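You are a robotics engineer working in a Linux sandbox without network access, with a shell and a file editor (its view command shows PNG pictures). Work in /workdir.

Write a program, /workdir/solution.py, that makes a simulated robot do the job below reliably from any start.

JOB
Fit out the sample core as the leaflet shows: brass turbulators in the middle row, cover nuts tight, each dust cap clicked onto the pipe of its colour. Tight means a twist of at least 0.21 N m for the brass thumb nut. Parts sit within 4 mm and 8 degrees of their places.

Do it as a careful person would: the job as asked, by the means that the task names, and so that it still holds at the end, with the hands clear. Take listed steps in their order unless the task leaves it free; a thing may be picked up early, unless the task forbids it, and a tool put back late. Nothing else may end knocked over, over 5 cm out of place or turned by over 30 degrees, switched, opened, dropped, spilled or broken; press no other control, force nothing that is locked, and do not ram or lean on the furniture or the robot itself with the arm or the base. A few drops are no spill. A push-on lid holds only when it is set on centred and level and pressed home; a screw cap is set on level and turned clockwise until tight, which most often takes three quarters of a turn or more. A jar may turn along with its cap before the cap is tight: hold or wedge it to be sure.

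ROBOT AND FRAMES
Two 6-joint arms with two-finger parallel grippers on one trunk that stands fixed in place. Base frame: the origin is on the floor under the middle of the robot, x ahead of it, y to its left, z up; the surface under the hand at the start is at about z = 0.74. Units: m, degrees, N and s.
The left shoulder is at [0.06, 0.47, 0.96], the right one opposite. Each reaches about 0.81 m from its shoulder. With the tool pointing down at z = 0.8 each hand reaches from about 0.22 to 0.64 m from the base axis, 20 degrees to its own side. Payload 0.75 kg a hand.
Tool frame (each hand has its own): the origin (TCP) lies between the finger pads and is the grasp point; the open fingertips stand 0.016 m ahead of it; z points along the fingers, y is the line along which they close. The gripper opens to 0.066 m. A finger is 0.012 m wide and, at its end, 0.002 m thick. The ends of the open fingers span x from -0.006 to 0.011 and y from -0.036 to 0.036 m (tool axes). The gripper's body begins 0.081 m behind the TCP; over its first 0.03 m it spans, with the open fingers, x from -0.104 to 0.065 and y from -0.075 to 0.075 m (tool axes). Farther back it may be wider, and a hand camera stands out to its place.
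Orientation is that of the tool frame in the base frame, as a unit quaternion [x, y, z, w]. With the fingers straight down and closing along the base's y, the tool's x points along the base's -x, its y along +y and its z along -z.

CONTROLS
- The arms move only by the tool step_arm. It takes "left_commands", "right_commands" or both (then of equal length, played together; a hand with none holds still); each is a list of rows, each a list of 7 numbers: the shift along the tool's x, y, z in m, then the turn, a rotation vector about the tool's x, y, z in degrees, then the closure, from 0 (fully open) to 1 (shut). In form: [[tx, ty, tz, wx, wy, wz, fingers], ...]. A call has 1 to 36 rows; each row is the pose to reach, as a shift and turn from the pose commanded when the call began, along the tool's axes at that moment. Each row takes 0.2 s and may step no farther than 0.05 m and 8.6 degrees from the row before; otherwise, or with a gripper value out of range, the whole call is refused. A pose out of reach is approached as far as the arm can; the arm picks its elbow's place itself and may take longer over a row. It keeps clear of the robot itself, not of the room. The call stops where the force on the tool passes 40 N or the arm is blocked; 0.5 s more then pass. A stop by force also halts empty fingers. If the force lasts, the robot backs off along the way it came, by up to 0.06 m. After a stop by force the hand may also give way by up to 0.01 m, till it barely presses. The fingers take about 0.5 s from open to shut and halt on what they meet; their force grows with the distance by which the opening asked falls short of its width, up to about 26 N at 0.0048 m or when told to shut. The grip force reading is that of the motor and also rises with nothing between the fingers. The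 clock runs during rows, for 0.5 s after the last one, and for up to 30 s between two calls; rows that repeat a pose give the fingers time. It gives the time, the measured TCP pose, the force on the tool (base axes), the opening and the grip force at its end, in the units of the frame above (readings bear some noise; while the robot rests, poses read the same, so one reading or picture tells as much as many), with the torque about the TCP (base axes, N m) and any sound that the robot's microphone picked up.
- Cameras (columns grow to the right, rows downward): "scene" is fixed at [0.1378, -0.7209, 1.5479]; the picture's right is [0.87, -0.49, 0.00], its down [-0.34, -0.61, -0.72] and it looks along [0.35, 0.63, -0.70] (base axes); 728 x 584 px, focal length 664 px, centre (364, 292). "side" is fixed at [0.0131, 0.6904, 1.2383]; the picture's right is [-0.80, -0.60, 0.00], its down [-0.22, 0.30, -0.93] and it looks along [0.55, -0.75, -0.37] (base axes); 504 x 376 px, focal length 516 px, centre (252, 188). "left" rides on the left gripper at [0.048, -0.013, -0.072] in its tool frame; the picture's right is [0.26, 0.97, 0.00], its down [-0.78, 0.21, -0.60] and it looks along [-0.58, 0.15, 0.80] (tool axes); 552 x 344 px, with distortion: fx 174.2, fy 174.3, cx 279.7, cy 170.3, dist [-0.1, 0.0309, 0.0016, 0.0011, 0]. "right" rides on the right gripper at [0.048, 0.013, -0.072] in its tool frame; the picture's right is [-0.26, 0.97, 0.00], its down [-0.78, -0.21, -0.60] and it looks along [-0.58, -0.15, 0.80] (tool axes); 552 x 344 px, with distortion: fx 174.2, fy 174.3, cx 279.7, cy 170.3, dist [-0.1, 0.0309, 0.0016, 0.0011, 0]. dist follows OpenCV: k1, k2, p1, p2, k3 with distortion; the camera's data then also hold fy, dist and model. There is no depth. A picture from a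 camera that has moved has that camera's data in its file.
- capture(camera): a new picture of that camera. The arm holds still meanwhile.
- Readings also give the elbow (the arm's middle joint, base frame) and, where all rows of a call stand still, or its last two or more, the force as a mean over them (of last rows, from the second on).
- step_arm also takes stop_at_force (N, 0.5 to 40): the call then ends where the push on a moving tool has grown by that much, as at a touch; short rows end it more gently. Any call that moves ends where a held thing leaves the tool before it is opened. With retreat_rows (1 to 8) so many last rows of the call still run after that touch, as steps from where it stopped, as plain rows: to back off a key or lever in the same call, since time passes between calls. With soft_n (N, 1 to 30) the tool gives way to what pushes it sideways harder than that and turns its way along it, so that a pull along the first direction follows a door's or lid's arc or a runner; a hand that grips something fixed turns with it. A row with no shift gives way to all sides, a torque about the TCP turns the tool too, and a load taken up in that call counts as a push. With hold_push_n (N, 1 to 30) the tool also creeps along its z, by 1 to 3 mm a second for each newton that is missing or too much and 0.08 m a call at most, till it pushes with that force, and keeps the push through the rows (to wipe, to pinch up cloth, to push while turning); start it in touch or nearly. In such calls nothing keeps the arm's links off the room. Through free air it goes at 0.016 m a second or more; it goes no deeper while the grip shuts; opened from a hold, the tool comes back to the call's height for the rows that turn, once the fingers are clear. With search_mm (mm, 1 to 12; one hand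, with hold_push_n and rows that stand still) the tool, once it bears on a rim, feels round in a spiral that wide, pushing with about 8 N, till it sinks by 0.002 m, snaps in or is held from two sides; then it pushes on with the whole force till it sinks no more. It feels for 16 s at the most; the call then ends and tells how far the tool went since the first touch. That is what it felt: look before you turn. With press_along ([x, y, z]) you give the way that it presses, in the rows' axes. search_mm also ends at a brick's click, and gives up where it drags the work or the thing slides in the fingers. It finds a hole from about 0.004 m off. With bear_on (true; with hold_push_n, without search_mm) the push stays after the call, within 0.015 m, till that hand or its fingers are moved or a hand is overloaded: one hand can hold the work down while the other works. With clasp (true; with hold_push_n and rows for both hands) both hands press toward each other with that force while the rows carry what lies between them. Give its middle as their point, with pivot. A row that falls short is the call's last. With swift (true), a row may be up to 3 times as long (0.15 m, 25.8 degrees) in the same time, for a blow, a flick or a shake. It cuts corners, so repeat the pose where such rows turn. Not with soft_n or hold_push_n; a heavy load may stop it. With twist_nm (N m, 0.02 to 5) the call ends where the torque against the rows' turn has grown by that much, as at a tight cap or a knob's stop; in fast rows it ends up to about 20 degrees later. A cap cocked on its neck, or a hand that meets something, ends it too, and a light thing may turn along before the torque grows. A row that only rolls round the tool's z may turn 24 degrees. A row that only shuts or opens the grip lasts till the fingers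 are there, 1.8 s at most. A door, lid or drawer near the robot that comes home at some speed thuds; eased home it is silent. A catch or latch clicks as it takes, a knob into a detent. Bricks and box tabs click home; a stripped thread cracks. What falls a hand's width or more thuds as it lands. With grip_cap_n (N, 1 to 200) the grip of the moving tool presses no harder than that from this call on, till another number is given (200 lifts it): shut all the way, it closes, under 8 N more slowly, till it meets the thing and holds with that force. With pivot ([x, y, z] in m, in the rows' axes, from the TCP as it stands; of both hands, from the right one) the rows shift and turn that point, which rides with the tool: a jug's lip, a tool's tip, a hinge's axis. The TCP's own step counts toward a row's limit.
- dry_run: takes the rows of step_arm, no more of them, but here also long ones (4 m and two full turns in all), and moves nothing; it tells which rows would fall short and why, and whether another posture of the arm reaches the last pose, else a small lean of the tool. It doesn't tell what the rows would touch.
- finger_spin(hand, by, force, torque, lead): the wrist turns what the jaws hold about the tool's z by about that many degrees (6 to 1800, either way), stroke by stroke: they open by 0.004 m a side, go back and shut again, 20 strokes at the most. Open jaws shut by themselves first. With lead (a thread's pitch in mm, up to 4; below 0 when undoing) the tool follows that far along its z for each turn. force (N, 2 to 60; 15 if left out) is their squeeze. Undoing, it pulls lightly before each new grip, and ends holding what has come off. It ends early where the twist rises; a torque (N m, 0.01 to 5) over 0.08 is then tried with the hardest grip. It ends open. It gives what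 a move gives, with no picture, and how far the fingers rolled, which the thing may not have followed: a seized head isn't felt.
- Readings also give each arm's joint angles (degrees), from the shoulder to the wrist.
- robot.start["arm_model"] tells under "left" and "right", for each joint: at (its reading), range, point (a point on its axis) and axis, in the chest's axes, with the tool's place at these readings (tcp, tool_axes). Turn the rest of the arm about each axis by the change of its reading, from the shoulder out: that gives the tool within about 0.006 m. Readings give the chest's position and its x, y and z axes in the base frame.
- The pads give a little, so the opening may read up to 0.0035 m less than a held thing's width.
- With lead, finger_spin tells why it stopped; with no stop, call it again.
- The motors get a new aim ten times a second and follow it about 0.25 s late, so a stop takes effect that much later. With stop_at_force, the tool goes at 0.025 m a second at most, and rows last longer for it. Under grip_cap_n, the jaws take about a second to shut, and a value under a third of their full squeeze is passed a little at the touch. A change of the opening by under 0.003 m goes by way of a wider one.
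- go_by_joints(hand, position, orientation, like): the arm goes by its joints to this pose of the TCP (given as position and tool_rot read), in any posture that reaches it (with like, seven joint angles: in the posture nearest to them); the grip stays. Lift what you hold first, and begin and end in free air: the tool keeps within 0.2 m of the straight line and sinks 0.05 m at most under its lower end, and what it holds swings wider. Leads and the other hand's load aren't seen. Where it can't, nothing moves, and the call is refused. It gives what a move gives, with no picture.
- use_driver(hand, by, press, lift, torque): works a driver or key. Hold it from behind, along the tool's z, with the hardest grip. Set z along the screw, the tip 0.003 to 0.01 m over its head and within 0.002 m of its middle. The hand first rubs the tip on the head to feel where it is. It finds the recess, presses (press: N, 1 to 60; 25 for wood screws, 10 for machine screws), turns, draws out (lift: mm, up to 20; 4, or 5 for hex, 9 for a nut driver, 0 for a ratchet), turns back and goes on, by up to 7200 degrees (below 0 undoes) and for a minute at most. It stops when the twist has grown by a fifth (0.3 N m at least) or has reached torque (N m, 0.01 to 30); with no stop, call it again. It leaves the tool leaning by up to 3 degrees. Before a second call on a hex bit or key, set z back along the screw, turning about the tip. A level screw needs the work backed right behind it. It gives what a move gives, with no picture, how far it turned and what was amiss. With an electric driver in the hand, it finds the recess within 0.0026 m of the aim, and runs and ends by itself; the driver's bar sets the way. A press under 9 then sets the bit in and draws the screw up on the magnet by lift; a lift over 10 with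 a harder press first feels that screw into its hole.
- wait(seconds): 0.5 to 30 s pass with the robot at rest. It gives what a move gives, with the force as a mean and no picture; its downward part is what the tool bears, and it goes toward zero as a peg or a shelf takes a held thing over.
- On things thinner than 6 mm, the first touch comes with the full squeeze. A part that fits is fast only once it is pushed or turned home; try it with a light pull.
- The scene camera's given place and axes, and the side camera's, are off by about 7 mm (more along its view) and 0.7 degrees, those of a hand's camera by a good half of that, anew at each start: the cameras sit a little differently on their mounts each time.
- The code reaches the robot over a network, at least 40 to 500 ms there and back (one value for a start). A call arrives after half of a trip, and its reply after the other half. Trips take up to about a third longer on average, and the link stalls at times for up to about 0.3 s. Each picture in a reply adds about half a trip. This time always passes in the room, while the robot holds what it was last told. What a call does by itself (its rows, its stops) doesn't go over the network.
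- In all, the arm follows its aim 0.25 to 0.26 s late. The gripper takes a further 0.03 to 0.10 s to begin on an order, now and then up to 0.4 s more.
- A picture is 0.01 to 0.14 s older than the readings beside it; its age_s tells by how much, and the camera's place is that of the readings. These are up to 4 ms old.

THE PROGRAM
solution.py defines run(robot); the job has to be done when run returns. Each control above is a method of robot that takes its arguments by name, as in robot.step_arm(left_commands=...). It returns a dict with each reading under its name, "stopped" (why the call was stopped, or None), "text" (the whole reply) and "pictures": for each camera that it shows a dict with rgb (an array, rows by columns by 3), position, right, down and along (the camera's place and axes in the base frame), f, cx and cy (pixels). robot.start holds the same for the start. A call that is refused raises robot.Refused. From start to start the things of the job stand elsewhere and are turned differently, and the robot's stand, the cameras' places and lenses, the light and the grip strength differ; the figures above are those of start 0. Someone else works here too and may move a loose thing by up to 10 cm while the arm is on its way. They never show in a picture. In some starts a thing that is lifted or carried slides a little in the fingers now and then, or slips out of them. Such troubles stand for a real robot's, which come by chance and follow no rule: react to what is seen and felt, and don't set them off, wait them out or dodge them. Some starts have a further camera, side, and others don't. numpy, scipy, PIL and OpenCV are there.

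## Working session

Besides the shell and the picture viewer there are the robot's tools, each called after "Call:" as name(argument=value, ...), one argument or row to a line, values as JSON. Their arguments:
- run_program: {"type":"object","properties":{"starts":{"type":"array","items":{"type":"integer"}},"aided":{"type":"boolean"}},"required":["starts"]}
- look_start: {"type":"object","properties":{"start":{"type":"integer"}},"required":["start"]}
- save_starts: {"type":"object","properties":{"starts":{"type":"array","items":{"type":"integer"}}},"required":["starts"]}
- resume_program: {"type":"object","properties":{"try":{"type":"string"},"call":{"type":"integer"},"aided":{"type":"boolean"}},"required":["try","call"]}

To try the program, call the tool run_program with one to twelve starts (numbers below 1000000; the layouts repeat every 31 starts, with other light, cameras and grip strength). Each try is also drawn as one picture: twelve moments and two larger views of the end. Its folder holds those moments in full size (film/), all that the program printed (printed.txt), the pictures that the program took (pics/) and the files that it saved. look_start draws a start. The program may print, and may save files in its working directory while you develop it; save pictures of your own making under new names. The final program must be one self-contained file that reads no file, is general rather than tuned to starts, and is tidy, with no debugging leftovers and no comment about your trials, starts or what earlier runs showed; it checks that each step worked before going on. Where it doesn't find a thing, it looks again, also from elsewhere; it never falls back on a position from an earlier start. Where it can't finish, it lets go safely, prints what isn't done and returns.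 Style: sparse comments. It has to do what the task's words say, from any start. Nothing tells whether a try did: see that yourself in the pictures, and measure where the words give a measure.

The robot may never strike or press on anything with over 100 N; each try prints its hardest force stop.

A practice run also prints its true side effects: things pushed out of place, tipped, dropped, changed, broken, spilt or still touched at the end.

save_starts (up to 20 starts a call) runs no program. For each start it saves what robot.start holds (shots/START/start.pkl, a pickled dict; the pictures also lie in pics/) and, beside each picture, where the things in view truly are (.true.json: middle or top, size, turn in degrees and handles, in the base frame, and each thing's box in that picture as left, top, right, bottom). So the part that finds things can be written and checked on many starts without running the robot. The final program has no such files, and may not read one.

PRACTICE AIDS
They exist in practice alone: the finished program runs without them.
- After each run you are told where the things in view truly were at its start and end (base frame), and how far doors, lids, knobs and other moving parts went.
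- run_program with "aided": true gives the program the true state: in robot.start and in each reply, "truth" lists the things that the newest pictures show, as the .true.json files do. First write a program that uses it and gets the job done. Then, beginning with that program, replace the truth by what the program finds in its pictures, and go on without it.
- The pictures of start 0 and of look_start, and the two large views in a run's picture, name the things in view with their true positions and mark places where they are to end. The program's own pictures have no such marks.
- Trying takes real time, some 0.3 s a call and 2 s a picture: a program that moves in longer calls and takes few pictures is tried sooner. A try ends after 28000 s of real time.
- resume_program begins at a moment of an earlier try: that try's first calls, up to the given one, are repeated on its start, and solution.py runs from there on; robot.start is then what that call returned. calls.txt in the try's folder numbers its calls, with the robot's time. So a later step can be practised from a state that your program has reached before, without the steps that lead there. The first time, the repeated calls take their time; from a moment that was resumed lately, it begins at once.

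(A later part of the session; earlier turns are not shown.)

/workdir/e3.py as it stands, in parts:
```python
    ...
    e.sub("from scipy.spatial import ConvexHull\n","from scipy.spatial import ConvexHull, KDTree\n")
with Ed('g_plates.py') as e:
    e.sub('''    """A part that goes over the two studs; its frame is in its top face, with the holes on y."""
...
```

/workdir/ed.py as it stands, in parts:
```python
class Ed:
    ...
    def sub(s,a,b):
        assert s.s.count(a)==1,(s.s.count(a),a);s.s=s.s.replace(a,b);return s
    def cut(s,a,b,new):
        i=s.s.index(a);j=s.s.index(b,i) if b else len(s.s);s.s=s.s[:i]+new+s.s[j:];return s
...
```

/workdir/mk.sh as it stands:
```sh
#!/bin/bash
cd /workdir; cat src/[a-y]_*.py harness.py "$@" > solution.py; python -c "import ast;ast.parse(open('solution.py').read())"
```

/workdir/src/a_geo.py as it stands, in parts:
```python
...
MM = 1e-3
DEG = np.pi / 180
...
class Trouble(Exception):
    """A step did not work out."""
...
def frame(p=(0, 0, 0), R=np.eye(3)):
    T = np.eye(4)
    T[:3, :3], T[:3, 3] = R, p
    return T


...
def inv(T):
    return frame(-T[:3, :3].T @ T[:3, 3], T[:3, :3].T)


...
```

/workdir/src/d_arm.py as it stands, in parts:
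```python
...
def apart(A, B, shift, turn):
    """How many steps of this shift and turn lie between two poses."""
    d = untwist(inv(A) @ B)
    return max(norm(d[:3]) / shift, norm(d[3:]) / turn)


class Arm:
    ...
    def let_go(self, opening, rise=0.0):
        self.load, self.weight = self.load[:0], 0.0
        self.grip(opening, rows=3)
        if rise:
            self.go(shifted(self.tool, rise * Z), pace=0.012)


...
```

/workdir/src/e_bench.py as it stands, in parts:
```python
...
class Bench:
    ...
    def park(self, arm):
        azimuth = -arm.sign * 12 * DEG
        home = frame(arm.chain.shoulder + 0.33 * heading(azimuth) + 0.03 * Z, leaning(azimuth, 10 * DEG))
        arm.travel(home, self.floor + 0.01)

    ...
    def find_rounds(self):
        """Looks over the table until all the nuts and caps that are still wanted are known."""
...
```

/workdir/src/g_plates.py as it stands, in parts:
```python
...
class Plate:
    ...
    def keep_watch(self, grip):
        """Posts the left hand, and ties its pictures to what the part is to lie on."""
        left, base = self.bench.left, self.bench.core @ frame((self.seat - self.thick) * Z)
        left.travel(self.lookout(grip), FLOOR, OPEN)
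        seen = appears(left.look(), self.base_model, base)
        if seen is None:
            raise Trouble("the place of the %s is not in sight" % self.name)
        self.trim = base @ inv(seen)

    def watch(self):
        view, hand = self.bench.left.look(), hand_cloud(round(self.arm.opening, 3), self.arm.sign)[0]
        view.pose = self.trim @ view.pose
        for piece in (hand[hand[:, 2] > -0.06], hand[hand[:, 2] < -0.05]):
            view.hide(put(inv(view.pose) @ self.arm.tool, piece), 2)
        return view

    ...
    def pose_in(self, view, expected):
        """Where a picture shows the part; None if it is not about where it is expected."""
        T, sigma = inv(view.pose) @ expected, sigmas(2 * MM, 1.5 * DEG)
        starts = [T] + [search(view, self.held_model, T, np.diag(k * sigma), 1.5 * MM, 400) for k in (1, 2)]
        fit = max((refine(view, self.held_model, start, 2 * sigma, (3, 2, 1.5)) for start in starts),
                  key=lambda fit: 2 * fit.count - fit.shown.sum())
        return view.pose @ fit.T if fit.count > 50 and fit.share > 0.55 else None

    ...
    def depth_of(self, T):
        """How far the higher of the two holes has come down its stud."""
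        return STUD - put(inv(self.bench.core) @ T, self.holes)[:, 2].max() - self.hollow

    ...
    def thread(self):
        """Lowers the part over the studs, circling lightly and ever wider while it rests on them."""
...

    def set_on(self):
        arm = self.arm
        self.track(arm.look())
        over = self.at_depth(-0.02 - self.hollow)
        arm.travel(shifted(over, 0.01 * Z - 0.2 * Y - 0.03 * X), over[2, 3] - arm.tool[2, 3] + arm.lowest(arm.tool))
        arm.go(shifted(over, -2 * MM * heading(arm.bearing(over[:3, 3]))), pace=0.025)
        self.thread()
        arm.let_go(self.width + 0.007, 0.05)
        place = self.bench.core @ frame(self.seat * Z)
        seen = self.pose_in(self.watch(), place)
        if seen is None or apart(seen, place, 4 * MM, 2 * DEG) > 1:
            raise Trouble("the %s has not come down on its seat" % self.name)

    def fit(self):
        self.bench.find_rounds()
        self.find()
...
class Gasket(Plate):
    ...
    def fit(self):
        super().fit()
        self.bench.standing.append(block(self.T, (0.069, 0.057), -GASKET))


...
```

```bash
cd /workdir && cat src/e_bench.py src/f_turb.py
```

```text
# ---------------------------------------------------------------- finding things

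def viewpoint(point, distance, azimuth, lean, roll=0.0):
    """The tool's pose that shows a point in the clear part of the hand camera's picture."""
    R = leaning(azimuth, lean) @ rot(Z * roll)
    return frame(point - R @ (np.array([0.048, 0, -0.072]) + distance * unit(np.array([-0.17, 0, 1]))), R)


class Bench:
    """Both arms, and what their cameras have found."""

    def __init__(self, robot):
        self.robot = robot
        self.left, self.right = self.arms = [Arm(robot, "left"), Arm(robot, "right")]
        self.survey = Survey(self.arms)
        self.rack = self.busy = None
        self.lying, self.standing = [], []
        self.wanted = [THUMB_NUT, THUMB_NUT, RED_CAP, BLUE_CAP]
        self.floor = SHEET + STUD + 0.014

    @property
    def core(self):
        return self.survey.core

    def park(self, arm):
        azimuth = -arm.sign * 12 * DEG
        home = frame(arm.chain.shoulder + 0.33 * heading(azimuth) + 0.03 * Z, leaning(azimuth, 10 * DEG))
        arm.travel(home, self.floor + 0.01)

    def call_on(self, arm):
        """Gives the bench to one arm; the other stands back."""
        for other in self.arms:
            if other is not arm and self.busy in (other, None):
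                self.park(other)
        self.busy = arm

    def free_hand(self):
        """Puts back what the working hand still holds, opens it and raises it."""
        arm = self.busy
        if len(arm.load) and arm.spans(arm.width):
            with contextlib.suppress(Trouble):
                arm.travel(shifted(arm.source, 0.08 * Z), self.floor)
                arm.go(arm.source, pace=0.008)
        with contextlib.suppress(Trouble):
            arm.let_go(min(arm.width + 0.016, OPEN), 0.03)

    def persist(self, step, patience=8):
        """Does a step, and begins it anew after a mishap; a part that only got away is worth more tries."""
        while True:
            try:
                return step()
            except (Trouble, self.robot.Refused) as trouble:
                self.free_hand()
                patience -= 1 if isinstance(trouble, Slipped) else 3
                if patience <= 0:
                    raise Trouble(trouble) from trouble
                print("Trying again:", trouble)

    def regard(self, arm, point, distance, swing=0.0, lean=30 * DEG, roll=0.0):
        """Takes a picture of a point, leaning farther where the arm is too short."""
        self.call_on(arm)
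        while True:
            goal = viewpoint(point, distance, arm.bearing(point) + swing, lean, roll)
            if arm.stretch(goal) < STRETCH - 0.01:
                break
            lean, distance = min(lean + 2 * DEG, 50 * DEG), distance + 4 * MM
        arm.travel(shifted(goal, max(0.0, self.floor - arm.lowest(goal)) * Z), self.floor)
        return arm.look()

    def sight_fingers(self, arm, view):
        view.hidden, hidden = np.zeros_like(view.hidden), view.hidden
        model, T = fingers_model(arm.opening), inv(arm.mount_read)
        doubt = np.r_[3 * MM, 3 * MM, 4 * MM, [0.4 * DEG] * 3]
        fit = refine(view, model, search(view, model, T, np.diag(doubt), 1.2 * MM), 3 * doubt, prior=T)
        view.hidden = hidden
        if fit.share > 0.8:
            self.survey.add(arm, None, fit)
        return fit.share > 0.8

    def sight_core(self, arm, view, places=None, swing=0.0):
        fits = []
        for place in places or [self.core]:
            T = inv(view.pose) @ place
            if swing:
                T = search(view, core_model, T, spread(T, sigmas(swing / 8, DEG), swing), 3 * MM)
            fits.append(refine(view, core_model, T, sigmas(0.02, 10 * DEG), (4, 2.5, 1.5) if swing else (2.5, 1.5)))
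        fit = max(fits, key=lambda f: f.count)
        if fit.count < 110 or fit.share < 0.6:
            return False
        if self.core is None:
            place = view.pose @ fit.T
            self.survey.core = flat([*place[:2, 3], SHEET], yaw_of(place))
        self.survey.add(arm, view.q, fit)
        view.pose = arm.chain.forward(view.q + arm.offset)[0] @ arm.mount
        return True

    def calibrate(self, arm):
        ahead = np.array([0.56, 0.0, SHEET])
        for distance, shift, swing in ((0.28, 0, 0), (0.34, 0.12, 15), (0.34, -0.12, -15), (0.42, 0, 0)):
            centre = ahead + shift * Y if self.core is None else self.core[:3, 3]
            view = self.regard(arm, centre, distance, swing * DEG, 33 * DEG)
            self.sight_fingers(arm, view)
            places = scan(view, core_model, centre, (0.16, 0.2), np.arange(-24, 25, 4) * DEG, keep=3)
            if self.sight_core(arm, view, places, 3 * DEG):
                break
        else:
            raise Trouble("the core is not in sight")
        seen = 0
        for n, (distance, swing, lean, roll) in enumerate((
                (0.2, 0, 38, 0), (0.21, 32, 28, 0), (0.24, 30, 42, -28), (0.33, 0, 45, 30), (0.26, -10, 15, -25),
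                (0.21, -32, 28, 0), (0.22, -30, 44, 25), (0.18, 0, 30, 0))):
            view = self.regard(arm, self.core[:3, 3], distance, swing * DEG, lean * DEG, roll * DEG)
            if n % 3 == 0:
                self.sight_fingers(arm, view)
            seen += self.sight_core(arm, view, swing=(2 if n < 4 else 0.7) * DEG)
        if seen < 5:
            raise Trouble("the %s arm could not be calibrated" % arm.side)

    def fixed_blocks(self):
        core = self.core
        blocks = [block(core, HALF_SHEET, 0)]
        blocks += [block(core @ frame(stud), (0, 0), STUD, 4 * MM) for stud in STUDS]
        blocks += [block(core @ frame(pipe), (0, 0), 0, 9 * MM) for pipe in PIPES]
        blocks += [block(core, (0, PIPES[0][1]), -0.04, PIPE_RADIUS)]
        blocks += [block(core @ frame((0.16 + d) * X + 0.04 * Y), (0.06, 0.14), 1.85 * d) for d in (0.015, 0.04, 0.07)]
        return blocks + self.standing + ([] if self.rack is None else [block(self.rack, HALF_RACK, 0)])

    def all_blocks(self, but=None):
        return self.fixed_blocks() + [part.block() for part in self.lying if part is not but]

    def remember(self, part):
        self.lying = [other for other in self.lying
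                      if norm(other.p - part.p) > 0.018 and (other.kind is not part.kind or part.kind is THUMB_NUT)] + [part]

    def spot_rounds(self, view, centre, half):
        """Notes the nuts and caps that a picture shows on the table, beside those that are known there."""
        for kind in dict.fromkeys(self.wanted):
            for spot in spots(view, kind.hue, np.r_[centre[:2], TABLE + 8 * MM], half):
                if gaps(spot[None] + 0.03 * Z, self.all_blocks(), False)[0] > 5 * MM and kind.colours(view, spot):
                    part = Loose(kind, spot).sight(view, lambda way: (18, 0, 14)[way.turns])
                    if part:
                        self.remember(part)

    def find_rounds(self):
        """Looks over the table until all the nuts and caps that are still wanted are known."""
        for arm, x, y in ((self.right, -0.15, -0.06), (self.right, -0.1, -0.24), (self.left, -0.15, 0.08),
                          (self.right, -0.26, -0.2), (self.left, -0.26, 0), (self.right, 0.02, -0.2),
                          (self.left, 0, 0.18), (self.right, -0.1, -0.4), (self.left, -0.2, 0.25)):
            known = [part.kind for part in self.lying]
            if all(known.count(kind) >= self.wanted.count(kind) for kind in self.wanted):
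                break
            centre = np.r_[put(self.core, [x, y, 0])[:2], TABLE]
            self.spot_rounds(self.regard(arm, centre, 0.27, lean=14 * DEG), centre, (0.22, 0.26))

    def find_round(self, kind):
        self.find_rounds()
        parts = [part for part in self.lying if part.kind is kind]
        if not parts:
            raise Trouble("no %s is in sight" % kind.name)
        return parts

    def examine(self, part, unchanged=False):
        """Makes sure how a part lies, by a close and unobstructed look at one of its ends."""
        def drawback(eye, azimuth):
            veiled = part.veiled(put(flat(part.p, azimuth), eye), self.all_blocks(part))
            return 6 * np.sin(azimuth - part.yaw) ** 2 * (part.turns == 1) + 50 * veiled

        options = [(*arm.face(part.p, pose, self.all_blocks(), lambda _: OPEN,
                              functools.partial(drawback, (pose @ arm.mount)[:3, 3])), arm, pose) for arm in self.arms
                   for lean in np.array([30, 15, 45]) * DEG for pose in [viewpoint(0 * Z, 0.15, 0, lean)]]
        cost, azimuth, arm, pose = min(options, key=lambda option: option[0] + (option[2] is not self.busy))
        if cost > 30:
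            return part
        self.call_on(arm)
        arm.travel(flat(part.p, azimuth) @ pose, self.floor)
        return self.confirm(part, arm.look(), unchanged)

    def confirm(self, part, view, unchanged):
        """Notes how a picture shows a known part."""
        self.lying.remove(part)
        for obstacle in self.all_blocks():
            if part.veiled(view.pose[:3, 3], [obstacle]):
                view.hide(put(inv(view.pose), filled(corners(obstacle))), 2)
        seen = part.sight(view, lambda way: 8 * way.lies_like(part))
        if seen:
            self.remember(seen)
        if not seen or unchanged and not seen.lies_like(part):
            raise Slipped("the %s is not as it was seen" % part.kind.name)
        return seen

    def free_places(self, blocks):
        """The roomiest places on the table that both arms reach."""
        places = np.array([(x, y, TABLE) for x in np.arange(0.29, 0.48, 0.02) for y in np.arange(-0.16, 0.17, 0.02)])
        far = [max(norm((place - arm.chain.shoulder)[:2]) for arm in self.arms) for place in places]
        merit = np.minimum(gaps(places, blocks, False), 0.08) - 0.5 * np.maximum(far, 0.57)
        for _ in range(4):
            place = places[merit.argmax()]
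            merit[np.linalg.norm(places - place, axis=1) < 0.06] = -np.inf
            yield place

    def pipe_for(self, kind):
        """The pipe that belongs to a cap, by the coloured band on either pipe."""
        for swing in np.array([0, 25, -25]) * DEG:
            for arm, (pipe, other) in ((self.left, PIPES), (self.right, PIPES[::-1]))[::1 if self.busy is self.left else -1]:
                p = put(self.core, pipe - BAND * Z)
                view = self.regard(arm, p, 0.2, swing * arm.sign, 35 * DEG)
                facing = p + PIPE_RADIUS * unit((view.pose[:3, 3] - p) * (X + Y))
                band = tone(view, facing + np.linspace(-3 * MM, 3 * MM, 7)[:, None] * Z)
                if band is not None and abs(band[RED] - band[BLUE]) > 0.6:
                    return pipe if (band[RED] > band[BLUE]) == (kind is RED_CAP) else other
        raise Trouble("the pipes' colours are not in sight")

    def find_rack(self):
        arm, guess = self.left, np.array([0.49, 0.24, SHEET])
        for shift, distance in ((0, 0.26), (0.07 * Y, 0.3), (-0.07 * X, 0.3), (0.07 * X, 0.34)):
            view = self.regard(arm, guess + shift, distance, 10 * DEG, 28 * DEG)
            places = scan(view, rack_model, guess, (0.17, 0.18), np.arange(-56, 57, 4) * DEG, keep=3)
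            fits = [refine(view, rack_model, inv(view.pose) @ T, sigmas(4 * MM, 2 * DEG) * (1, 1, 0.3, 0.1, 0.1, 1))
                    for T in places]
            fit = max(fits, key=lambda f: f.count)
            if fit.count > 130 and fit.share > 0.6:
                self.rack = levelled(view.pose @ fit.T)
                view = self.face_rack()
                if view:
                    return view
        raise Trouble("the rack is not in sight")

    def face_rack(self):
        """Looks at the tabs' faces, and makes sure of the rack's place."""
        swing = np.clip(yaw_of(self.rack) - self.left.bearing(self.rack[:3, 3]), -35 * DEG, 35 * DEG)
        view = self.regard(self.left, self.rack[:3, 3], 0.21, swing, 38 * DEG)
        fit = refine(view, rack_model, inv(view.pose) @ self.rack, sigmas(2 * MM, DEG) * (1, 1, 1, 0.1, 0.1, 1))
        if fit.count > 160 and fit.share > 0.62:
            self.rack = levelled(view.pose @ fit.T)
            return view


# ---------------------------------------------------------------- turbulators

TIP_GAP = 3.5 * MM
DROPS = np.array([1, 7, 13, 21, 30]) * MM
FLOOR = SHEET + STUD + 0.014
LEANS = [float(lean) for lean in np.arange(6, 67, 3) * DEG]


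class Hole:
    """A hole of the rack or the core, and the turbulator that hangs in it."""

    def __init__(self, p, metal=None, yaw=0.0):
        self.p, self.metal, self.yaw = p, metal, yaw

    def block(self):
        return block(flat(self.p, self.yaw), (HALF_TAB - 2 * MM, 0), TAB, 3 * MM)


@functools.cache
def tab_grip(lean):
    """The tool's pose on a tab that lies along x, in the frame of its hole."""
    R = leaning(0, lean)
    P = hand_cloud(0.0, 1)[0]
    low = (P[P[:, 2] > 0] @ R.T)[:, 2].min()
    return frame(-(R @ PINCH) * (X + Y) + (TIP_GAP - low) * Z, R)


def straddle(skew):
    """The opening that clears a tab which lies askew between the fingers."""
    return 14 * MM + 18 * MM * np.tan(abs(skew))


class Turbulators:
    def __init__(self, bench):
        self.bench = bench
        self.slots = []
        self.tubes = [Hole(put(bench.core, tube)) for tube in TUBES]
        self.along = yaw_of(bench.core) + 90 * DEG

    def read_rack(self):
        view, rack = self.bench.find_rack(), self.bench.rack
        self.slots = [Hole(put(rack, slot), yaw=yaw_of(rack) - 90 * DEG) for slot in SLOTS]
        wood = tone(view, put(rack, [(x, y, 0) for x in np.linspace(-0.085, 0.085, 12) for y in (-0.063, 0.063)]))
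        face = np.array([(0, y, z) for y in np.linspace(-8, 8, 5) for z in (7, 9, 11)]) * MM
        for hole, slot in zip(self.slots, SLOTS):
            seen = tone(view, put(rack, slot + face))
            if seen is not None:
                light, yellow = (seen - wood)[[LIGHT, YELLOW]]
                hole.metal = "brass" if yellow > 0.17 else "steel" if max(abs(light), -2 * yellow) > 0.2 else None
        metals = [slot.metal for slot in self.slots]
        if metals.count("brass") < len(MIDDLE_ROW) or metals.count("steel") < len(BACK_ROW + FRONT_ROW):
            raise Trouble("not all turbulators are in sight")

    def blocks(self, near, but=None):
        return self.bench.fixed_blocks() + [hole.block() for hole in self.slots + self.tubes
                                            if hole.metal and hole is not but and norm(hole.p - near) < 0.19]

    def plan(self, arm, source, target, along=None):
        """Cost, lean and the two azimuths for moving a turbulator; its tab may be wanted along a heading."""
        def skew(azimuth):
            return wrap(azimuth - source.yaw, np.pi)

        def pick_cost(azimuth):
            return (skew(azimuth) / (22 * DEG)) ** 2 if abs(skew(azimuth)) < 42 * DEG else np.inf

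        def place_cost(azimuth):
            if along is None:
                return (wrap(azimuth - self.along, np.pi) / (80 * DEG)) ** 2
            return (wrap(azimuth - along, np.pi) / (35 * DEG)) ** 2

        plans = []
        around_source, around_target = self.blocks(source.p), self.blocks(target.p, source)
        for lean in LEANS[3:]:
            grip = tab_grip(lean)
            second, place = min((arm.face(target.p + drop * Z, grip, around_target, lambda _: 8 * MM,
                                          lambda a: place_cost(a) + drop / 0.01, 0.11 - drop) for drop in DROPS[2::2]),
                                key=lambda option: option[0])
            if second < np.inf:
                first, pick = arm.face(source.p, grip, around_source, lambda a: straddle(skew(a)), pick_cost, 0.11)
                plans.append((first + second + (lean / (50 * DEG)) ** 2, lean, pick, place))
        return min(plans, key=lambda plan: plan[0], default=(np.inf,))

    def pick(self, arm, hole, lean, azimuth):
        """Draws a turbulator from its hole and gives its pose in the tool's frame."""
        goal = flat(hole.p, azimuth) @ tab_grip(lean)
        arm.travel(shifted(goal, 0.024 * Z), FLOOR, straddle(wrap(azimuth - hole.yaw, np.pi)))
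        arm.settle(put(inv(goal), hole.p), hole.p, np.array([17, 11, 4, 0]) * MM, 0.8 * MM, 2)
        held = arm.take(flat(hole.p, azimuth), [-BLADE * Z], MM)
        hole.yaw = azimuth
        arm.creep((BLADE + 0.012) * Z, pace=0.012, hold=0)
        return frame(held[:3, 3] * (X + Z), rot(Y * np.arctan2(held[0, 2], held[2, 2])))

    def in_hand(self, arm, held, doubt):
        """Where the blade hangs now; None if the hand is empty."""
        view = arm.look()
        for sigma in (doubt, 3 * doubt):
            T, clear = match(view, blade_model, inv(arm.mount) @ held @ frame(-3 * MM * Z),
                             np.array([1.2 * sigma, 0.4, 4, 0.3, sigma, 0.5]) * sigmas(MM, DEG), 0.7 * MM, int(300 * sigma))
            if clear > 0.56:
                return arm.mount @ T

    def insert(self, arm, hole, held, azimuth):
        """Lowers the held turbulator into a hole as far as there is room for the hand, and lets go."""
        def at(height):
            return flat(hole.p + height * Z, azimuth) @ inv(held)

        blocks = self.blocks(hole.p)
        drop = min(DROPS[::-1], key=lambda h: arm.strain(at(h)) + arm.crowding(at(h), 8 * MM, blocks) + h / 0.01)
        arm.travel(at(BLADE + 0.018), FLOOR)
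        for attempt in range(4):
            seen = self.in_hand(arm, held, 1 + 2 * min(attempt, 1))
            held = held if seen is None else seen
            tip = put(held, -BLADE * Z)
            if tilt_of(arm.tool @ held) > 3 * DEG:
                arm.travel(at(BLADE + 0.018), SHEET + 0.01)
            arm.settle(tip, hole.p, np.array([10, 5]) * MM, 1.0 * MM, 2)
            for depth in np.linspace(12 * MM, BLADE - drop, 3):
                arm.creep(hole.p - depth * Z - put(arm.tool, tip), pace=0.008)
                sunk = hole.p[2] - put(arm.tool, tip)[2]
                if arm.stopped or sunk < depth - 6 * MM:
                    break
            if sunk > 24 * MM:
                return arm.let_go(8 * MM, 0.03)
            arm.go(shifted(arm.tool, (sunk + 0.018) * Z), pace=0.012)
        raise Trouble("a turbulator does not go in")

    def shows_tab(self, view, hole, around=12):
        """Whether a picture shows a tab in a hole; notes how it is turned."""
        yaws = hole.yaw + np.arange(-around, around + 1, 24) * DEG
        T, clear = max((match(view, tab_model, inv(view.pose) @ flat(hole.p, yaw),
                              np.array([1, 1, 0.5, 0.5, 0.5, 8]) * sigmas(MM, DEG), 0.8 * MM, 100) for yaw in yaws),
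                       key=lambda found: found[1])
        if clear > 0.6:
            hole.yaw = yaw_of(view.pose @ T)
        return clear > 0.6

    def filled(self, hole):
        """Looks for a tab in a hole, from several sides if need be."""
        arms = self.bench.arms if hole in self.tubes else [self.bench.left]
        return any(self.shows_tab(self.bench.regard(arm, hole.p, 0.15, swing * DEG), hole, 84)
                   for arm in arms for swing in (0, -25, 25))

    def move(self, arm, source, target, along=None):
        metal, begun = source.metal, []

        def attempt():
            if begun:
                target.metal, source.metal = (metal if self.filled(hole) else None for hole in (target, source))
                if target.metal and not source.metal:
                    return
            if target.metal or not source.metal:
                raise Trouble("a %s turbulator is lost" % metal)
            cost, *plan = self.plan(arm, source, target, along)
            if cost == np.inf:
                raise Trouble("a turbulator is out of reach")
            begun.append(plan)
            self.carry(arm, source, target, *plan)

        self.bench.persist(attempt)

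    def carry(self, arm, source, target, lean, first, second):
        self.bench.call_on(arm)
        held = self.pick(arm, source, lean, first)
        metal, source.metal = source.metal, None
        self.insert(arm, target, held, second)
        target.metal, target.yaw = metal, second

    def route(self, tube, row, metal):
        """The moves that fill a tube; what the left arm cannot reach it leaves in a nearer tube for the right one."""
        left, right = self.bench.arms
        sources = [slot for slot in self.slots if slot.metal == metal]
        if not sources:
            raise Trouble("no %s turbulator is left" % metal)

        def fetch(target, along=None):
            return min(((self.plan(left, slot, target, along), (left, slot, target, along)) for slot in sources),
                       key=lambda option: option[0][0])

        plan, leg = fetch(tube)
        routes = [(plan[0], [leg])]
        stops = [stop for stop in self.tubes if not stop.metal and stop is not tube
                 and (stop in row or (stop in self.tubes[4:7]) != (metal == "brass"))]
        for stop in stops if plan[0] > 9 else []:
            first, leg = fetch(stop, right.bearing(stop.p))
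            if first[0] < np.inf:
                second = self.plan(right, Hole(stop.p, metal, first[3]), tube)
                routes.append((0.6 * (first[0] + second[0]) + (2 if stop in row else 4), [leg, (right, stop, tube)]))
        cost, route = min(routes, key=lambda option: option[0])
        if cost == np.inf:
            raise Trouble("a tube is out of reach")
        return route

    def fill(self, row, metal):
        for tube in row:
            for leg in self.route(tube, row, metal):
                self.move(*leg)
        view = self.bench.regard(self.bench.left, np.mean([tube.p for tube in row], 0), 0.16)
        if not all(self.shows_tab(view, tube) or self.filled(tube) for tube in row):
            raise Trouble("a tube is seen to be empty")

    def fit(self):
        self.bench.persist(self.read_rack)
        for row, metal in ((self.tubes[:4], "steel"), (self.tubes[4:7], "brass"), (self.tubes[7:], "steel")):
            self.fill(row, metal)
        self.bench.standing += [tube.block() for tube in self.tubes]
```

```bash
cd /workdir && cat src/h_small.py src/i_run.py
```

```text
# ---------------------------------------------------------------- nuts and caps

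PITCH, TIGHT = 1.25 * MM, 0.21
FORWARD, BACKWARD = 54 * DEG, -36 * DEG


@functools.cache
def side_grip(lean, depth):
    """The tool's pose on an upright round thing, in the frame of its top face, with the fingertips this far down it."""
    T = tab_grip(lean)
    return frame(-(T[:3, :3] @ PAD) * (X + Y) + (T[2, 3] - TIP_GAP - depth) * Z, T[:3, :3])


def circling(radius):
    """A level path that winds out to a radius and back."""
    return [radius * np.sin(a / 4) ** 2 * heading(a) for a in np.linspace(0, 2 * TURN, 21 if radius else 1)]


class Fitting:
    """A nut or a cap on its way from the table to the top of a post; its frame is in its top face."""

    def __init__(self, bench, kind, post):
        self.bench, self.kind, self.post = bench, kind, post
        self.top = put(bench.core, post)
        self.wide, self.azimuths = 2 * kind.radius + 0.014, np.arange(0, 360, 10) * DEG
        self.arm = self.held = None
        self.misses = []

    def grip(self, lean):
        return side_grip(lean, self.depth)

    def grip_on(self, part, azimuth, lean):
        """The tool's pose on a part that is on the table."""
        tips = (self.kind.height - self.depth, self.kind.radius - 6.5 * MM, 2.5 * MM)[part.turns]
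        return flat([*part.p[:2], TABLE + tips], azimuth) @ side_grip(lean, 0.0)

    def veiled(self, arm, part, azimuth, lean):
        """How much of a part is hidden from the hand that waits over it."""
        eye = (self.grip_on(part, azimuth, lean) @ arm.mount)[:3, 3] + 0.04 * Z
        return part.veiled(eye, self.bench.all_blocks(part))

    def drawback(self, arm, part, lean, azimuth):
        """What speaks against a grip: a poor view, or its likeness to one that has failed."""
        unlike = np.array([norm(leaning(azimuth, lean) - R) for R in self.misses])
        return 12 * self.veiled(arm, part, azimuth, lean) ** 2 + 3 * np.exp(-(unlike / 0.6) ** 2).sum()

    def pick(self, arm, part, azimuth, lean):
        self.arm, bench = arm, self.bench
        self.misses.append(leaning(azimuth, lean))
        seen = self.veiled(arm, part, azimuth, lean) > 0.55 and bench.examine(part, True)
        bench.call_on(arm)
        arm.travel(shifted(self.grip_on(part, azimuth, lean), 0.04 * Z), bench.floor, self.wide)
        seen = seen or bench.confirm(part, arm.look(), True)
        bench.lying.remove(seen)
        azimuth += wrap(seen.yaw - part.yaw)
        arm.dock(self.grip_on(seen, azimuth, lean), [PAD], np.array([26, 14, 5, 0]) * MM, 0.8 * MM, 2)
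        T = seen.T if seen.turns == 1 else Loose(self.kind, seen.p, azimuth, seen.turns).T
        across = put(inv(arm.tool) @ T, self.kind.rims)[:, 1]
        self.held = shifted(arm.take(T, self.kind.rims, np.ptp(across) - MM), -(across.min() + across.max()) / 2 * Y)
        self.misses.pop()
        arm.go(shifted(arm.tool, 0.04 * Z), pace=0.012, hold=0)

    def hover(self, goal):
        """Brings the tool over a pose, and makes sure how the part lies in the fingers."""
        arm = self.arm
        arm.travel(shifted(goal, 0.025 * Z), self.bench.floor)
        view, T = arm.look(), inv(arm.mount) @ self.held
        across = np.maximum(1 - unit(inv(T)[:3, 3]) ** 2, 0.25)
        sigma = np.r_[across * (2 * MM, 0.4 * MM, 2 * MM), 0.5 * DEG, 2 * DEG, 1e-3]
        fits = [refine(view, self.kind.model, start, sigma)
                for start in (T, search(view, self.kind.model, T, np.diag(1.5 * sigma), MM, 200))]
        self.held = arm.mount @ max(fits, key=lambda fit: fit.count + 5 * (fit is fits[0])).T
        view.hide(put(inv(arm.mount) @ self.held, self.kind.rims), 2)
        return view

    def over(self, p, azimuth):
        """The tool's pose that stands the held part on a point."""
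        return flat(p + self.kind.height * Z, azimuth) @ inv(self.held)

    def put_down(self, part, azimuth, lean):
        R = leaning(azimuth, lean)

        def goal():
            return frame(part.p - R @ put(self.held, -self.kind.wall / 2 * Z), R)

        self.hover(goal())
        self.arm.dock(goal(), [PAD], np.array([14, 6, 1, -2, -3]) * MM, 3 * MM, 0)
        self.arm.let_go(self.wide, 0.04)
        self.bench.remember(part)

    def ways_to_move(self, part, righting):
        """Azimuth and lean of each grip on a part, the lean to put it down with, and how it lies to the hand then."""
        carries = [] if righting else [(lean, lean) for lean in np.arange(BACKWARD, 64 * DEG, 0.9 * self.azimuths[1])]
        for azimuth in part.yaw + np.arange(4) * TURN / 4 if part.turns == 1 else self.azimuths:
            for lean, after in [(BACKWARD, FORWARD), (FORWARD, BACKWARD)] + carries:
                x, y, z = np.rint(rot((lean - after) * Y) @ rot(-azimuth * Z) @ part.T[:3, 2]).astype(int)
                if lean == after or 1 - z < part.turns:
                    yield azimuth, lean, after, np.arctan2(y, x), 1 - z

    def plan_move_to(self, part, place, blocks):
        """How to bring a part to a place; one that has fallen over is given a quarter turn on the way, if it can be."""
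        def effort(arm, part, azimuth, lean):
            return arm.effort(self.grip_on(part, azimuth, lean), self.wide, blocks) + ((lean - 20 * DEG) / (50 * DEG)) ** 2

        @functools.cache
        def sequel(yaw, turns):
            return 8 + best(Loose(self.kind, place, yaw, turns), True)[0] if turns else 0

        @functools.cache
        def ending(arm, lean, skew, turns):
            ends = [(effort(arm, end, azimuth, lean), end, azimuth)
                    for azimuth in self.azimuths for end in [Loose(self.kind, place, azimuth + skew, turns)]]
            return min(((cost + sequel(round(end.yaw % TURN, 6) * (turns == 1), turns), end, azimuth, lean)
                        for cost, end, azimuth in ends if cost < np.inf), key=lambda end: end[0], default=(np.inf,))

        def best(part, righting):
            picks = [(effort(arm, part, azimuth, lean), arm, (part, azimuth, lean), then)
                     for arm in self.bench.arms for azimuth, lean, *then in self.ways_to_move(part, righting)]
            return min(((cost + end[0] + (0 if righting else self.drawback(arm, part, pick[2], pick[1])), arm, pick, end[1:])
                        for cost, arm, pick, then in picks if cost < np.inf for end in [ending(arm, *then)]),
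                       key=lambda plan: plan[0], default=(np.inf,))

        return best(part, False)

    def plan_move(self, part):
        blocks, plans = self.bench.all_blocks(part), []
        for place in [*self.bench.free_places(blocks)] + ([part.p] if part.turns else []):
            plans.append(self.plan_move_to(part, place, blocks))
            if plans[-1][0] < 8 + 8 * part.turns:
                break
        return min(plans, key=lambda plan: plan[0])

    def ferry(self, parts):
        """Moves one of the parts to a roomy place; in a tight spot the fingers open less and grip higher."""
        snug, plans = copy.copy(self), []
        snug.wide, snug.depth, snug.azimuths = self.wide - 6 * MM, self.depth - 3.5 * MM, np.arange(0, 360, 5) * DEG
        for mover in (self, snug):
            plans += [(cost + 2 * (mover is snug), mover, plan) for cost, *plan in map(mover.plan_move, parts)]
            cost, mover, plan = min(plans, key=lambda plan: plan[0])
            if cost < 10 + 8 * parts[0].turns:
                break
        if cost == np.inf:
            raise Trouble("the %s is out of reach" % self.kind.name)
        mover.pick(plan[0], *plan[1])
        mover.put_down(*plan[2])

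    def fetch(self):
        """Picks the part up with the arm and the lean that suit its place, and gives the azimuth to begin with.

        A part that has fallen over, or that only the other arm reaches, is first set upright between the arms.
        """
        bench = self.bench
        bench.find_round(self.kind)
        ends = {(arm, lean): self.way_on(arm, lean) for arm in bench.arms for lean in LEANS}
        least = min(cost for cost, _ in ends.values())
        if least == np.inf:
            raise Trouble("the place of the %s is out of reach" % self.kind.name)
        for moves in range(5):
            parts = bench.find_round(self.kind)
            plans = [(cost + first, (arm, part, pick, lean), azimuth) for (arm, lean), (cost, azimuth) in ends.items()
                     if cost < least + 8 for part in parts if not part.turns
                     for first, pick in [arm.face(part.p + self.kind.wall / 2 * Z, self.grip(lean), bench.all_blocks(part),
                                                  lambda _: self.wide, functools.partial(self.drawback, arm, part, lean))]]
            cost, pick, azimuth = min(plans, key=lambda plan: plan[0], default=(np.inf, None, None))
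            if cost < least + 10 or moves and cost < np.inf:
                self.pick(*pick)
                return azimuth
            self.ferry([bench.examine(part) if part.turns else part for part in parts])
        raise Trouble("the %s does not come to stand within reach" % self.kind.name)

    def approach(self, azimuth):
        """Lowers the held part until it all but touches the post."""
        seat = frame((GASKET + COVER) * Z)
        cover = appears(self.hover(self.over(self.top, azimuth)), covered_model, self.bench.core @ seat)
        if cover is not None:
            self.top = put(cover @ inv(seat), self.post)
        self.arm.dock(self.over(self.top, azimuth), put(self.held, [-self.kind.height * Z]),
                      np.array([16, 10, 6, 4]) * MM, 0.5 * MM, 3)
        self.arm.go(self.over(self.top - MM * Z, azimuth), pace=0.003, hold=1, lag=KEPT)

    def rub(self, radius, azimuth, force):
        """Circles the held part on the post's top, bearing lightly on it."""
        self.arm.go(*[self.over(self.top + d - MM * Z, azimuth) for d in circling(radius)], pace=0.003, lag=KEPT, press=force)

    def foot(self):
        """Where the held part's foot is, from the post's top."""
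        return put(self.arm.tool @ self.held, -self.kind.height * Z) - self.top


class Nut(Fitting):
    depth, turned = 10.5 * MM, None

    def arc(self, arm, lean):
        """The azimuths through which the hand can swing about the stud, clockwise."""
        blocks, runs = self.bench.all_blocks(), [[]]
        for azimuth in arm.bearing(self.top) + np.arange(66, -67, -6) * DEG:
            T = flat(self.top + 6 * MM * Z, azimuth) @ self.grip(lean)
            if arm.strain(shifted(T, 0.012 * Z)) < 3.3 and arm.crowding(T, self.wide, blocks) < 1:
                runs[-1].append(azimuth)
            else:
                runs.append([])
        return max(runs, key=len)

    def way_on(self, arm, lean):
        arc = self.arc(arm, lean)
        return (200 / len(arc) + (lean / (40 * DEG)) ** 2, arc) if len(arc) > 9 else (np.inf, None)

    def holds(self, azimuth):
        """Whether the stud keeps the nut from being shifted sideways."""
        feet = []
        for side in (1, -1, 0):
            self.arm.go(self.over(self.top + 5 * MM * side * heading(azimuth + TURN / 4), azimuth), pace=0.003, lag=KEPT)
            feet.append(self.foot())
        self.dbg('span %.1f' % (norm(feet[0] - feet[1]) / MM))
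        return norm(feet[0] - feet[1]) < 5.5 * MM

    def start(self, arc):
        """Sets the nut on the stud, and turns it until the thread has taken it."""
        arm = self.arm
        for radius in np.array([0, 2.5, 3.5, 3, 4.5]) * MM:
            self.approach(arc[0])
            self.rub(radius, arc[0], 2.5)
            arm.follow(arm.joints([self.over(self.top - MM * Z, azimuth) for azimuth in arc]), press=2.5)
            self.dbg('first')
            if self.holds(arc[-1]):
                self.turned = arc[0] - arc[-1]
                return arm.let_go(self.wide - 0.003)
        raise Trouble("a thumb nut does not take the thread")

    def stroke(self, arc, lean, twist):
        """Grips the nut at the start of an arc and turns it through that; True if this twist stops it."""
        arm, grip = self.arm, self.grip(lean)
        middle = self.top + (NUT - min(PITCH * self.turned / TURN, STUD - GASKET - COVER - MM) - MM) * Z
        now = arc[0] - (arc[0] + 0.5 - yaw_of(arm.tool @ inv(grip))) % TURN + 0.5
        back = np.linspace(now, arc[0], 2 + int(abs(now - arc[0]) / (7 * DEG)))
        arm.follow(arm.joints([flat(middle + MM * Z, azimuth) @ grip for azimuth in back]), 1 - (self.wide - 0.003) / OPEN)
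        arm.grip(0, rows=3)
        if abs(arm.opening - 2 * NUT_RADIUS) > 6 * MM:
            self.turned = None
            raise Slipped("the thumb nut is not on its stud")
        A = arm.tool @ inv(grip)
        arm.follow(arm.joints([flat(middle, azimuth) @ grip for azimuth in arc[1:]]), hold=1, twist_nm=twist)
        B, stopped = arm.tool @ inv(grip), "torque" in (arm.stopped or "")
        turn = wrap(yaw_of(A) - yaw_of(B))
        self.turned += turn
        if turn > 40 * DEG and not stopped:  # the gripped nut leads the hand round the stud's true axis
            R = rot(-turn * Z)[:2, :2]
            axis = np.linalg.solve(np.eye(2) - R, B[:2, 3] - R @ A[:2, 3])
            self.top[:2] += 0.6 * np.clip(axis - self.top[:2], -3 * MM, 3 * MM)
        self.dbg('stroke %.0f %.0f %s %.2f' % (self.turned / DEG, turn / DEG, stopped, twist))
        arm.grip(self.wide - 0.003, rows=2)
        return stopped

    def tighten(self):
        """Runs the nut down in long strokes, tightens it in short ones, and makes sure of the twist."""
        lean = min(LEANS, key=lambda lean: self.way_on(self.arm, lean)[0])
        arc = self.arc(self.arm, lean)
        if self.arm.tool[2, 3] > self.top[2] + 0.03:
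            self.arm.travel(flat(self.top + NUT * Z, arc[0]) @ self.grip(lean), self.bench.floor, self.wide)
        shorts = [np.linspace(arc[0], arc[0] - 34 * DEG, 10) - ahead for ahead in np.array([0, 10, 20]) * DEG]
        while self.turned < 6.05 * TURN:
            if self.stroke(arc, lean, 0.15) and self.turned > 5.6 * TURN:
                break
        for _ in range(4):
            for short in 2 * shorts:
                self.stroke(short, lean, 0.5)
            if any(self.stroke(short, lean, TIGHT + 0.02) for short in shorts):
                return
        raise Trouble("a thumb nut does not get tight")

    def fit(self):
        if self.turned is None:
            self.start(self.fetch())
        self.tighten()
        self.arm.let_go(self.wide, 0.04)
        self.bench.wanted.remove(self.kind)
        self.bench.standing.append(block(frame(self.top), (0, 0), 7 * MM, NUT_RADIUS))


class Cap(Fitting):
    depth, way = 9 * MM, None

    def __init__(self, bench, kind):
        super().__init__(bench, kind, bench.pipe_for(kind))

    def way_on(self, arm, lean):
        cost, azimuth = arm.face(self.top + 4 * MM * Z, self.grip(lean), self.bench.all_blocks(), lambda _: self.wide)
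        return cost + (lean / (35 * DEG)) ** 2, azimuth

    def slip_on(self, azimuth):
        """Lowers the cap over the pipe, circling lightly while it rests on the rim."""
        for radius, force in ((0, 3), (2, 3.5), (3, 4.5), (4, 5.5), (5, 6.5)):
            self.rub(radius * MM, azimuth, force)
            self.dbg('slip')
            if self.foot()[2] < -3 * MM:
                self.arm.go(self.over(self.top - 10 * MM * Z, azimuth), pace=0.003, lag=KEPT, press=2)
                self.dbg('on')
                if self.foot()[2] < -6.5 * MM:
                    return True
        return False

    def press(self, forces):
        """Presses down ever harder until the cap snaps on, or the hand slides."""
        arm, start = self.arm, self.arm.tool
        arm.heard = ""
        for force in forces:
            arm.push(force)
            self.dbg('press %d' % force)
            if "snap" in arm.heard or norm((arm.tool - start)[:3, 3]) > 9 * MM:
                break
        arm.push(0)
        self.dbg('eased')

    def clicked(self):
        return self.arm.heard.rfind("snap") > self.arm.heard.rfind("pop")

    def thumb(self, azimuth, lean):
        """Presses on the cap's top with the shut fingertips."""
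        arm = self.arm
        goal = tip_grip(self.top + (CAP - 12 * MM) * Z, azimuth, lean, 0.0)
        arm.travel(shifted(goal, 0.02 * Z), self.top[2] + 0.02, 0.0)
        arm.dock(goal, [PINCH], np.array([12, 6, 2, -2]) * MM, 2 * MM, 0)
        self.press((10, 16, 22, 28, 34))
        arm.go(shifted(arm.tool, 0.04 * Z), pace=0.012)

    def press_home(self):
        """Presses the held cap on; where no click is heard, it is drawn back a little and pressed again."""
        for again in range(3):
            if again:
                self.arm.go(shifted(self.arm.tool, min(8 * MM, -5 * MM - self.foot()[2]) * Z), pace=0.003)
                self.dbg('again')
            self.press((8, 12, 16, 20, 24))
            if self.clicked():
                break

    def set_on(self, azimuth):
        for _ in range(3):
            self.approach(azimuth)
            if self.slip_on(azimuth):
                self.press_home()
                self.arm.let_go(self.wide - 0.004, 0.04)
                return azimuth, np.arccos(-self.held[2, 2])
        raise Trouble("the %s does not go over its pipe" % self.kind.name)

    def fit(self):
        if self.way is None:
            self.way = self.set_on(self.fetch())
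            self.bench.wanted.remove(self.kind)
            self.bench.standing.append(block(frame(self.top), (0, 0), CAP - 12 * MM, CAP_RADIUS))
        if not self.clicked():
            self.thumb(*self.way)
        if not self.clicked():
            raise Trouble("the %s is on its pipe, but no click was heard" % self.kind.name)


# ---------------------------------------------------------------- the job

def run(robot):
    bench = Bench(robot)

    def calibrate():
        for arm in bench.arms[::-1]:
            bench.persist(lambda: bench.calibrate(arm))

    stages = [
        [("finding the core", calibrate)],
        [("turbulators", lambda: Turbulators(bench).fit())],
        [("gasket", lambda: bench.persist(Gasket(bench).fit))],
        [("cover", lambda: bench.persist(Cover(bench).fit))],
        [(side + " thumb nut", lambda stud=stud: bench.persist(Nut(bench, THUMB_NUT, stud + STUD * Z).fit))
         for side, stud in zip(("right", "left"), STUDS[::-1])],
        [(kind.name, lambda kind=kind: bench.persist(Cap(bench, kind).fit)) for kind in (RED_CAP, BLUE_CAP)]]
    undone = []
    for stage in stages:
        if undone:
            undone += [name for name, _ in stage]
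            continue
        for name, step in stage:
            try:
                step()
            except (Trouble, robot.Refused) as trouble:
                print("%s: %s" % (name, trouble))
                undone.append(name)
    with contextlib.suppress(Trouble, robot.Refused):
        bench.park(bench.busy)
    print("Not done: " + ", ".join(undone) if undone else "The core is fitted out.")
```

```bash
cd /workdir && cat ed.py && cat x12.py x20.py && cat harness.py
```

```text
class Ed:
    def __init__(s,p):s.p='/workdir/src/'+p;s.s=open(s.p).read()
    def sub(s,a,b):
        assert s.s.count(a)==1,(s.s.count(a),a);s.s=s.s.replace(a,b);return s
    def cut(s,a,b,new):
        i=s.s.index(a);j=s.s.index(b,i) if b else len(s.s);s.s=s.s[:i]+new+s.s[j:];return s
    def __enter__(s):return s
    def __exit__(s,t,*a):
        if t is None:open(s.p,'w').write(s.s)
def TR(rb,name='nut'):
    return [(np.round(np.array(t['centre'])*1e3).astype(int).tolist(),t['yaw'],t['tilt']) for t in (rb.truth or []) if name in t['name']]
_pi=Plate.pose_in
def pi(s,v,ex):
    n=len(_FT);r=_pi(s,v,ex);f=max(_FT[n:],key=lambda f:2*f.count-f.shown.sum());_LOG[-1].update(seen=f.T,name=s.name,pose=v.pose,ex=ex,rtool=s.arm.tool,rop=s.arm.opening)
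    W=inv(s.bench.core)@v.pose@f.T
    PR('INHAND',s.name,r is not None,untwist(inv(ex)@v.pose@f.T)/sigmas(MM,DEG),f.count,'%.2f'%f.share,'holes',(put(W,s.holes)-STUDS-(STUD-s.hollow)*Z).ravel()*1e3,'op %.1f'%(s.arm.opening*1e3),TR(s.bench.robot,'header '+s.name));return r
Plate.pose_in=pi
_FT=[];_refine=refine
def refine(*a,**k):
    f=_refine(*a,**k);_FT.append(f);return f
_pl=Plate.plan
def pl(s):
    g=_pl(s);PR('PLAN',s.name,untwist(s.T)/sigmas(MM,DEG),g[:3,3]*1e3,'lean %.0f az %.0f'%(np.degrees(np.arccos(-g[2,2])),np.degrees(np.arctan2(-g[0,1],g[1,1]))),'draw',s.drawn_in(s.T@g));return g
Plate.plan=pl
_appears=appears
def appears(v,m,T,*a):
    r=_appears(v,m,T,*a);PR('APPEARS',None if r is None else untwist(inv(T)@r)/sigmas(MM,DEG),_FT[-1].count,'%.2f'%_FT[-1].share);_LOG[-1].update(app=(getattr(m,'__name__',''),_FT[-1].T));return r
_fp=Fitting.pick
def fp(s,arm,p,az,lean):
    PR('PICK',s.kind.name,arm.side,p.p*1e3,'t%d yaw %.0f lean %.0f az %.0f'%(p.turns,p.yaw/DEG,lean/DEG,az/DEG));_fp(s,arm,p,az,lean)
Fitting.pick=fp
_fh=Fitting.hover
def fh(s,g):
    h=s.held;v=_fh(s,g);_LOG[-1].update(held=s.held,name=s.kind.name);PR('HOVER',g[:3,3]*1e3,untwist(inv(h)@s.held)/sigmas(MM,DEG),[(f.count,round(f.share,2)) for f in _FT[-2:]]);return v
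Fitting.hover=fh
_pd=Fitting.put_down
def pd(s,p,az,lean):
    PR('PUT',p.p*1e3,'t%d yaw %.0f lean %.0f az %.0f'%(p.turns,wrap(p.yaw)/DEG,lean/DEG,az/DEG));_pd(s,p,az,lean)
Fitting.put_down=pd
_sg=Loose.sight
def sg(s,v,lead):
    r=_sg(s,v,lead);_LOG[-1].setdefault('sights',[]).append((s.kind.name,s.p,s.yaw,s.turns))
    PR('SIGHT',s.kind.name,s.p[:2]*1e3,'d %.2f'%norm(v.pose[:3,3]-s.p),np.array([2*f.count-f.shown.sum() for f in _FT[-10:]]),r and 't%d yaw %.0f %s'%(r.turns,r.yaw/DEG,(r.p-s.p)[:2]*1e3),[t for t in TR(_BENCH[-1].robot,s.kind.name.split()[-1]) if norm(np.array(t[0][:2])-s.p[:2]*1e3)<30]);return r
Loose.sight=sg
_fhd=Bench.free_hand
def fhd(s):
    import sys;PR('TROUBLE',repr(sys.exc_info()[1]));_fhd(s)
Bench.free_hand=fhd
_fa=Fitting.approach
def fa(s,az):
    _fa(s,az);s.dbg('docked')
Fitting.approach=fa
def fn(s,w):
    a=s.arm;r=a.reply
    if w=='gripped':return
    if a.robot.truth is not None and (not w.startswith('stroke') or (s.turned or 0)>2000*DEG):a.look()
    if w.startswith('stroke') and s.turned<2000*DEG and 'True' not in w:return
    PR('NOTE',w,(put(a.tool@s.held,-s.kind.height*Z)-s.top)*1e3,'op %.1f'%(a.opening*1e3),'Fo',np.round(a.force),'M',r[a.side+'_moment'],'lag',(a.aim-a.q)[3:]/DEG,[t for t in TR(a.robot,s.kind.name.split()[-1]) if t[0][2]>790 and abs(t[0][1]-s.top[1]*1e3)<40])
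Fitting.dbg=fn
def TY(rb,p):
    return [(np.round(np.array(t['centre'])*1e3).astype(int).tolist(),t['yaw'],t['tilt']) for t in (rb.truth or []) if 'turb' in t['name'] and norm(np.array(t['centre'][:2])-p[:2])<.02]
def ODD(rb):
    return [(t['name'][:11],np.round(np.array(t['centre'])*1e3).astype(int).tolist(),t['yaw'],t['tilt']) for t in (rb.truth or []) if t['tilt']>3]
_mv=Turbulators.carry
def mv(s,arm,a,b,*plan):
    H=s.slots+s.tubes;PR('MOVE',arm.side,H.index(a),H.index(b)-12,a.metal,np.array(plan)/DEG,'skew %.0f'%(wrap(plan[1]-a.yaw,np.pi)/DEG));_mv(s,arm,a,b,*plan)
Turbulators.carry=mv
_tih=Turbulators.in_hand
def tih(s,arm,held,d):
    h=_tih(s,arm,held,d);PR('BLADE',None if h is None else (put(inv(held)@h,-BLADE*Z)+BLADE*Z)*1e3,'%.2f'%_CL[-1],'op %.1f'%(arm.opening*1e3),ODD(arm.robot));_LOG[-1].update(held=held);return h
Turbulators.in_hand=tih
_CL=[];_match=match
def match(*a):
    r=_match(*a);_CL.append(r[1]);return r
_st=Turbulators.shows_tab
def st(s,v,hole,around=12):
    n=len(_CL);r=_st(s,v,hole,around);PR('TAB',(s.slots+s.tubes).index(hole)-12,r,'%.2f'%max(_CL[n:]));return r
Turbulators.shows_tab=st
_ps=Bench.persist
def ps(s,step,*a):
    r=_ps(s,step,*a)
    if getattr(step,'__name__','')=='fit':PR('DONE',type(step.__self__).__name__,'t',s.busy.reply['time_s'],ODD(s.robot))
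    return r
Bench.persist=ps
_print=print
def print(*a,**k):
    _print(*a,**k)
    if not k:PR('PRINT',*a)
run=_wrap(run)


# ---- development harness
import pickle as _pk, time as _tm, traceback as _tb
np.set_printoptions(precision=2, suppress=True, linewidth=220)
_F = open('log.txt', 'w'); _LOG = []; _MV = []; _N = [0]
def PR(*a): print('[%d]' % _N[0], *a, file=_F, flush=True)
class _Rb:
    def __init__(s, r): s.r = r; s.start = r.start; s.Refused = r.Refused; s.truth = r.start.get('truth')
    def __getattr__(s, k):
        f = getattr(s.r, k)
        def call(**kw):
            r = f(**kw); _N[0] += 1
            if r.get('truth'): s.truth = r['truth']
            if k != 'capture':
                ex = [l for l in r['text'].split('\n') if l and not l.startswith(('time_s', 'left_', 'right_', 'chest', 'left joints', 'right joints', 'truth', 'stops so far'))]
                if ex or r['stopped']: PR('   >>', k, r['stopped'], str(ex)[:500])
            return r
        return call
_look = Arm.look
def _l(s, *a, **k):
    v = _look(s, *a, **k)
    _LOG.append(dict(n=_N[0], side=s.side, rgb=v.rgb, read=v.read, pose=v.pose, q=v.q, tool=s.tool, mount=s.mount, opening=s.opening, f=v.f, c=v.c, dist=v.dist, truth=getattr(s.robot, 'truth', None)))
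    return v
Arm.look = _l
def _rec(s, q0, what, o=''):
    r = s.reply
    _MV.append(dict(n=_N[0], side=s.side, q0=q0, q=s.q, aim=s.aim, way=s.way.copy(), F=s.force, M=r[s.side + '_moment'], rows=what, op=s.opening, t=r['time_s']))
    PR('  mv', s.side[0], what, s.tool[:3, 3] * 1e3, 'q', np.round(s.q / DEG), 'lag', (s.aim - s.q) / DEG, 'F', s.force, 'M', r[s.side + '_moment'], 'op %.1f %.1f' % (s.opening * 1e3, r[s.side + '_gripper_force']), 't', r['time_s'], o or '')
_send, _swing = Arm.send, Arm.swing_to
def _s(s, aims, closure=None, **o):
    q0 = s.q; r = _send(s, aims, closure, **o); _rec(s, q0, len(aims), o); return r
def _sw(s, aim):
    q0 = s.q; r = _swing(s, aim); _rec(s, q0, 0); return r
Arm.send, Arm.swing_to = _s, _sw
_BENCH = []
_binit = Bench.__init__
def _bi(s, *a): _binit(s, *a); _BENCH.append(s)
Bench.__init__ = _bi
def _wrap(body):
    def run(robot):
        try: body(_Rb(robot))
        except Exception: PR(_tb.format_exc()); print(_tb.format_exc().strip().split("\n")[-1])
        b = _BENCH[-1]
        for e in _LOG: e.pop('rgb')
        _pk.dump(dict(pics=_LOG, moves=_MV, core=b.core, arms={a.side: dict(offset=a.offset, mount=a.mount) for a in b.arms}), open('log.pkl', 'wb'))
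    return run
```

```bash
cd /workdir && rm -rf src_bak5 && cp -r src src_bak5 && python - <<'E'
from ed import Ed
with Ed('g_plates.py') as e:
    e.sub('''        if seen is None:
            raise Trouble("the place of the %s is not in sight" % self.name)
        self.trim = base @ inv(seen)
''','''        self.trim = np.eye(4) if seen is None else base @ inv(seen)
''')
    e.cut('''        self.thread()
        arm.let_go''','''    def fit(self):
        self.bench.find_rounds()''','''        self.thread()
        places = (self.bench.core @ frame(self.seat * Z), arm.tool @ self.held)
        arm.let_go(self.width + 0.007, 0.05)
        if not self.is_down(places):
            self.bench.park(arm)
            if not self.is_down(places):
                raise Trouble("the %s has not come down on its seat" % self.name)

''')
    e.sub('''    def set_on(self):
''','''    def is_down(self, places):
        """Whether the part is seen at one of these places, with both holes well down their studs."""
        view = self.watch()
        return any(T is not None and self.depth_of(T) > 10 * MM and apart(T, place, 4 * MM, 3 * DEG) < 1
                   for place in places for T in [self.pose_in(view, place)])

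    def set_on(self):
''')
E
./mk.sh x12.py x20.py
```

```text
(no output)
```

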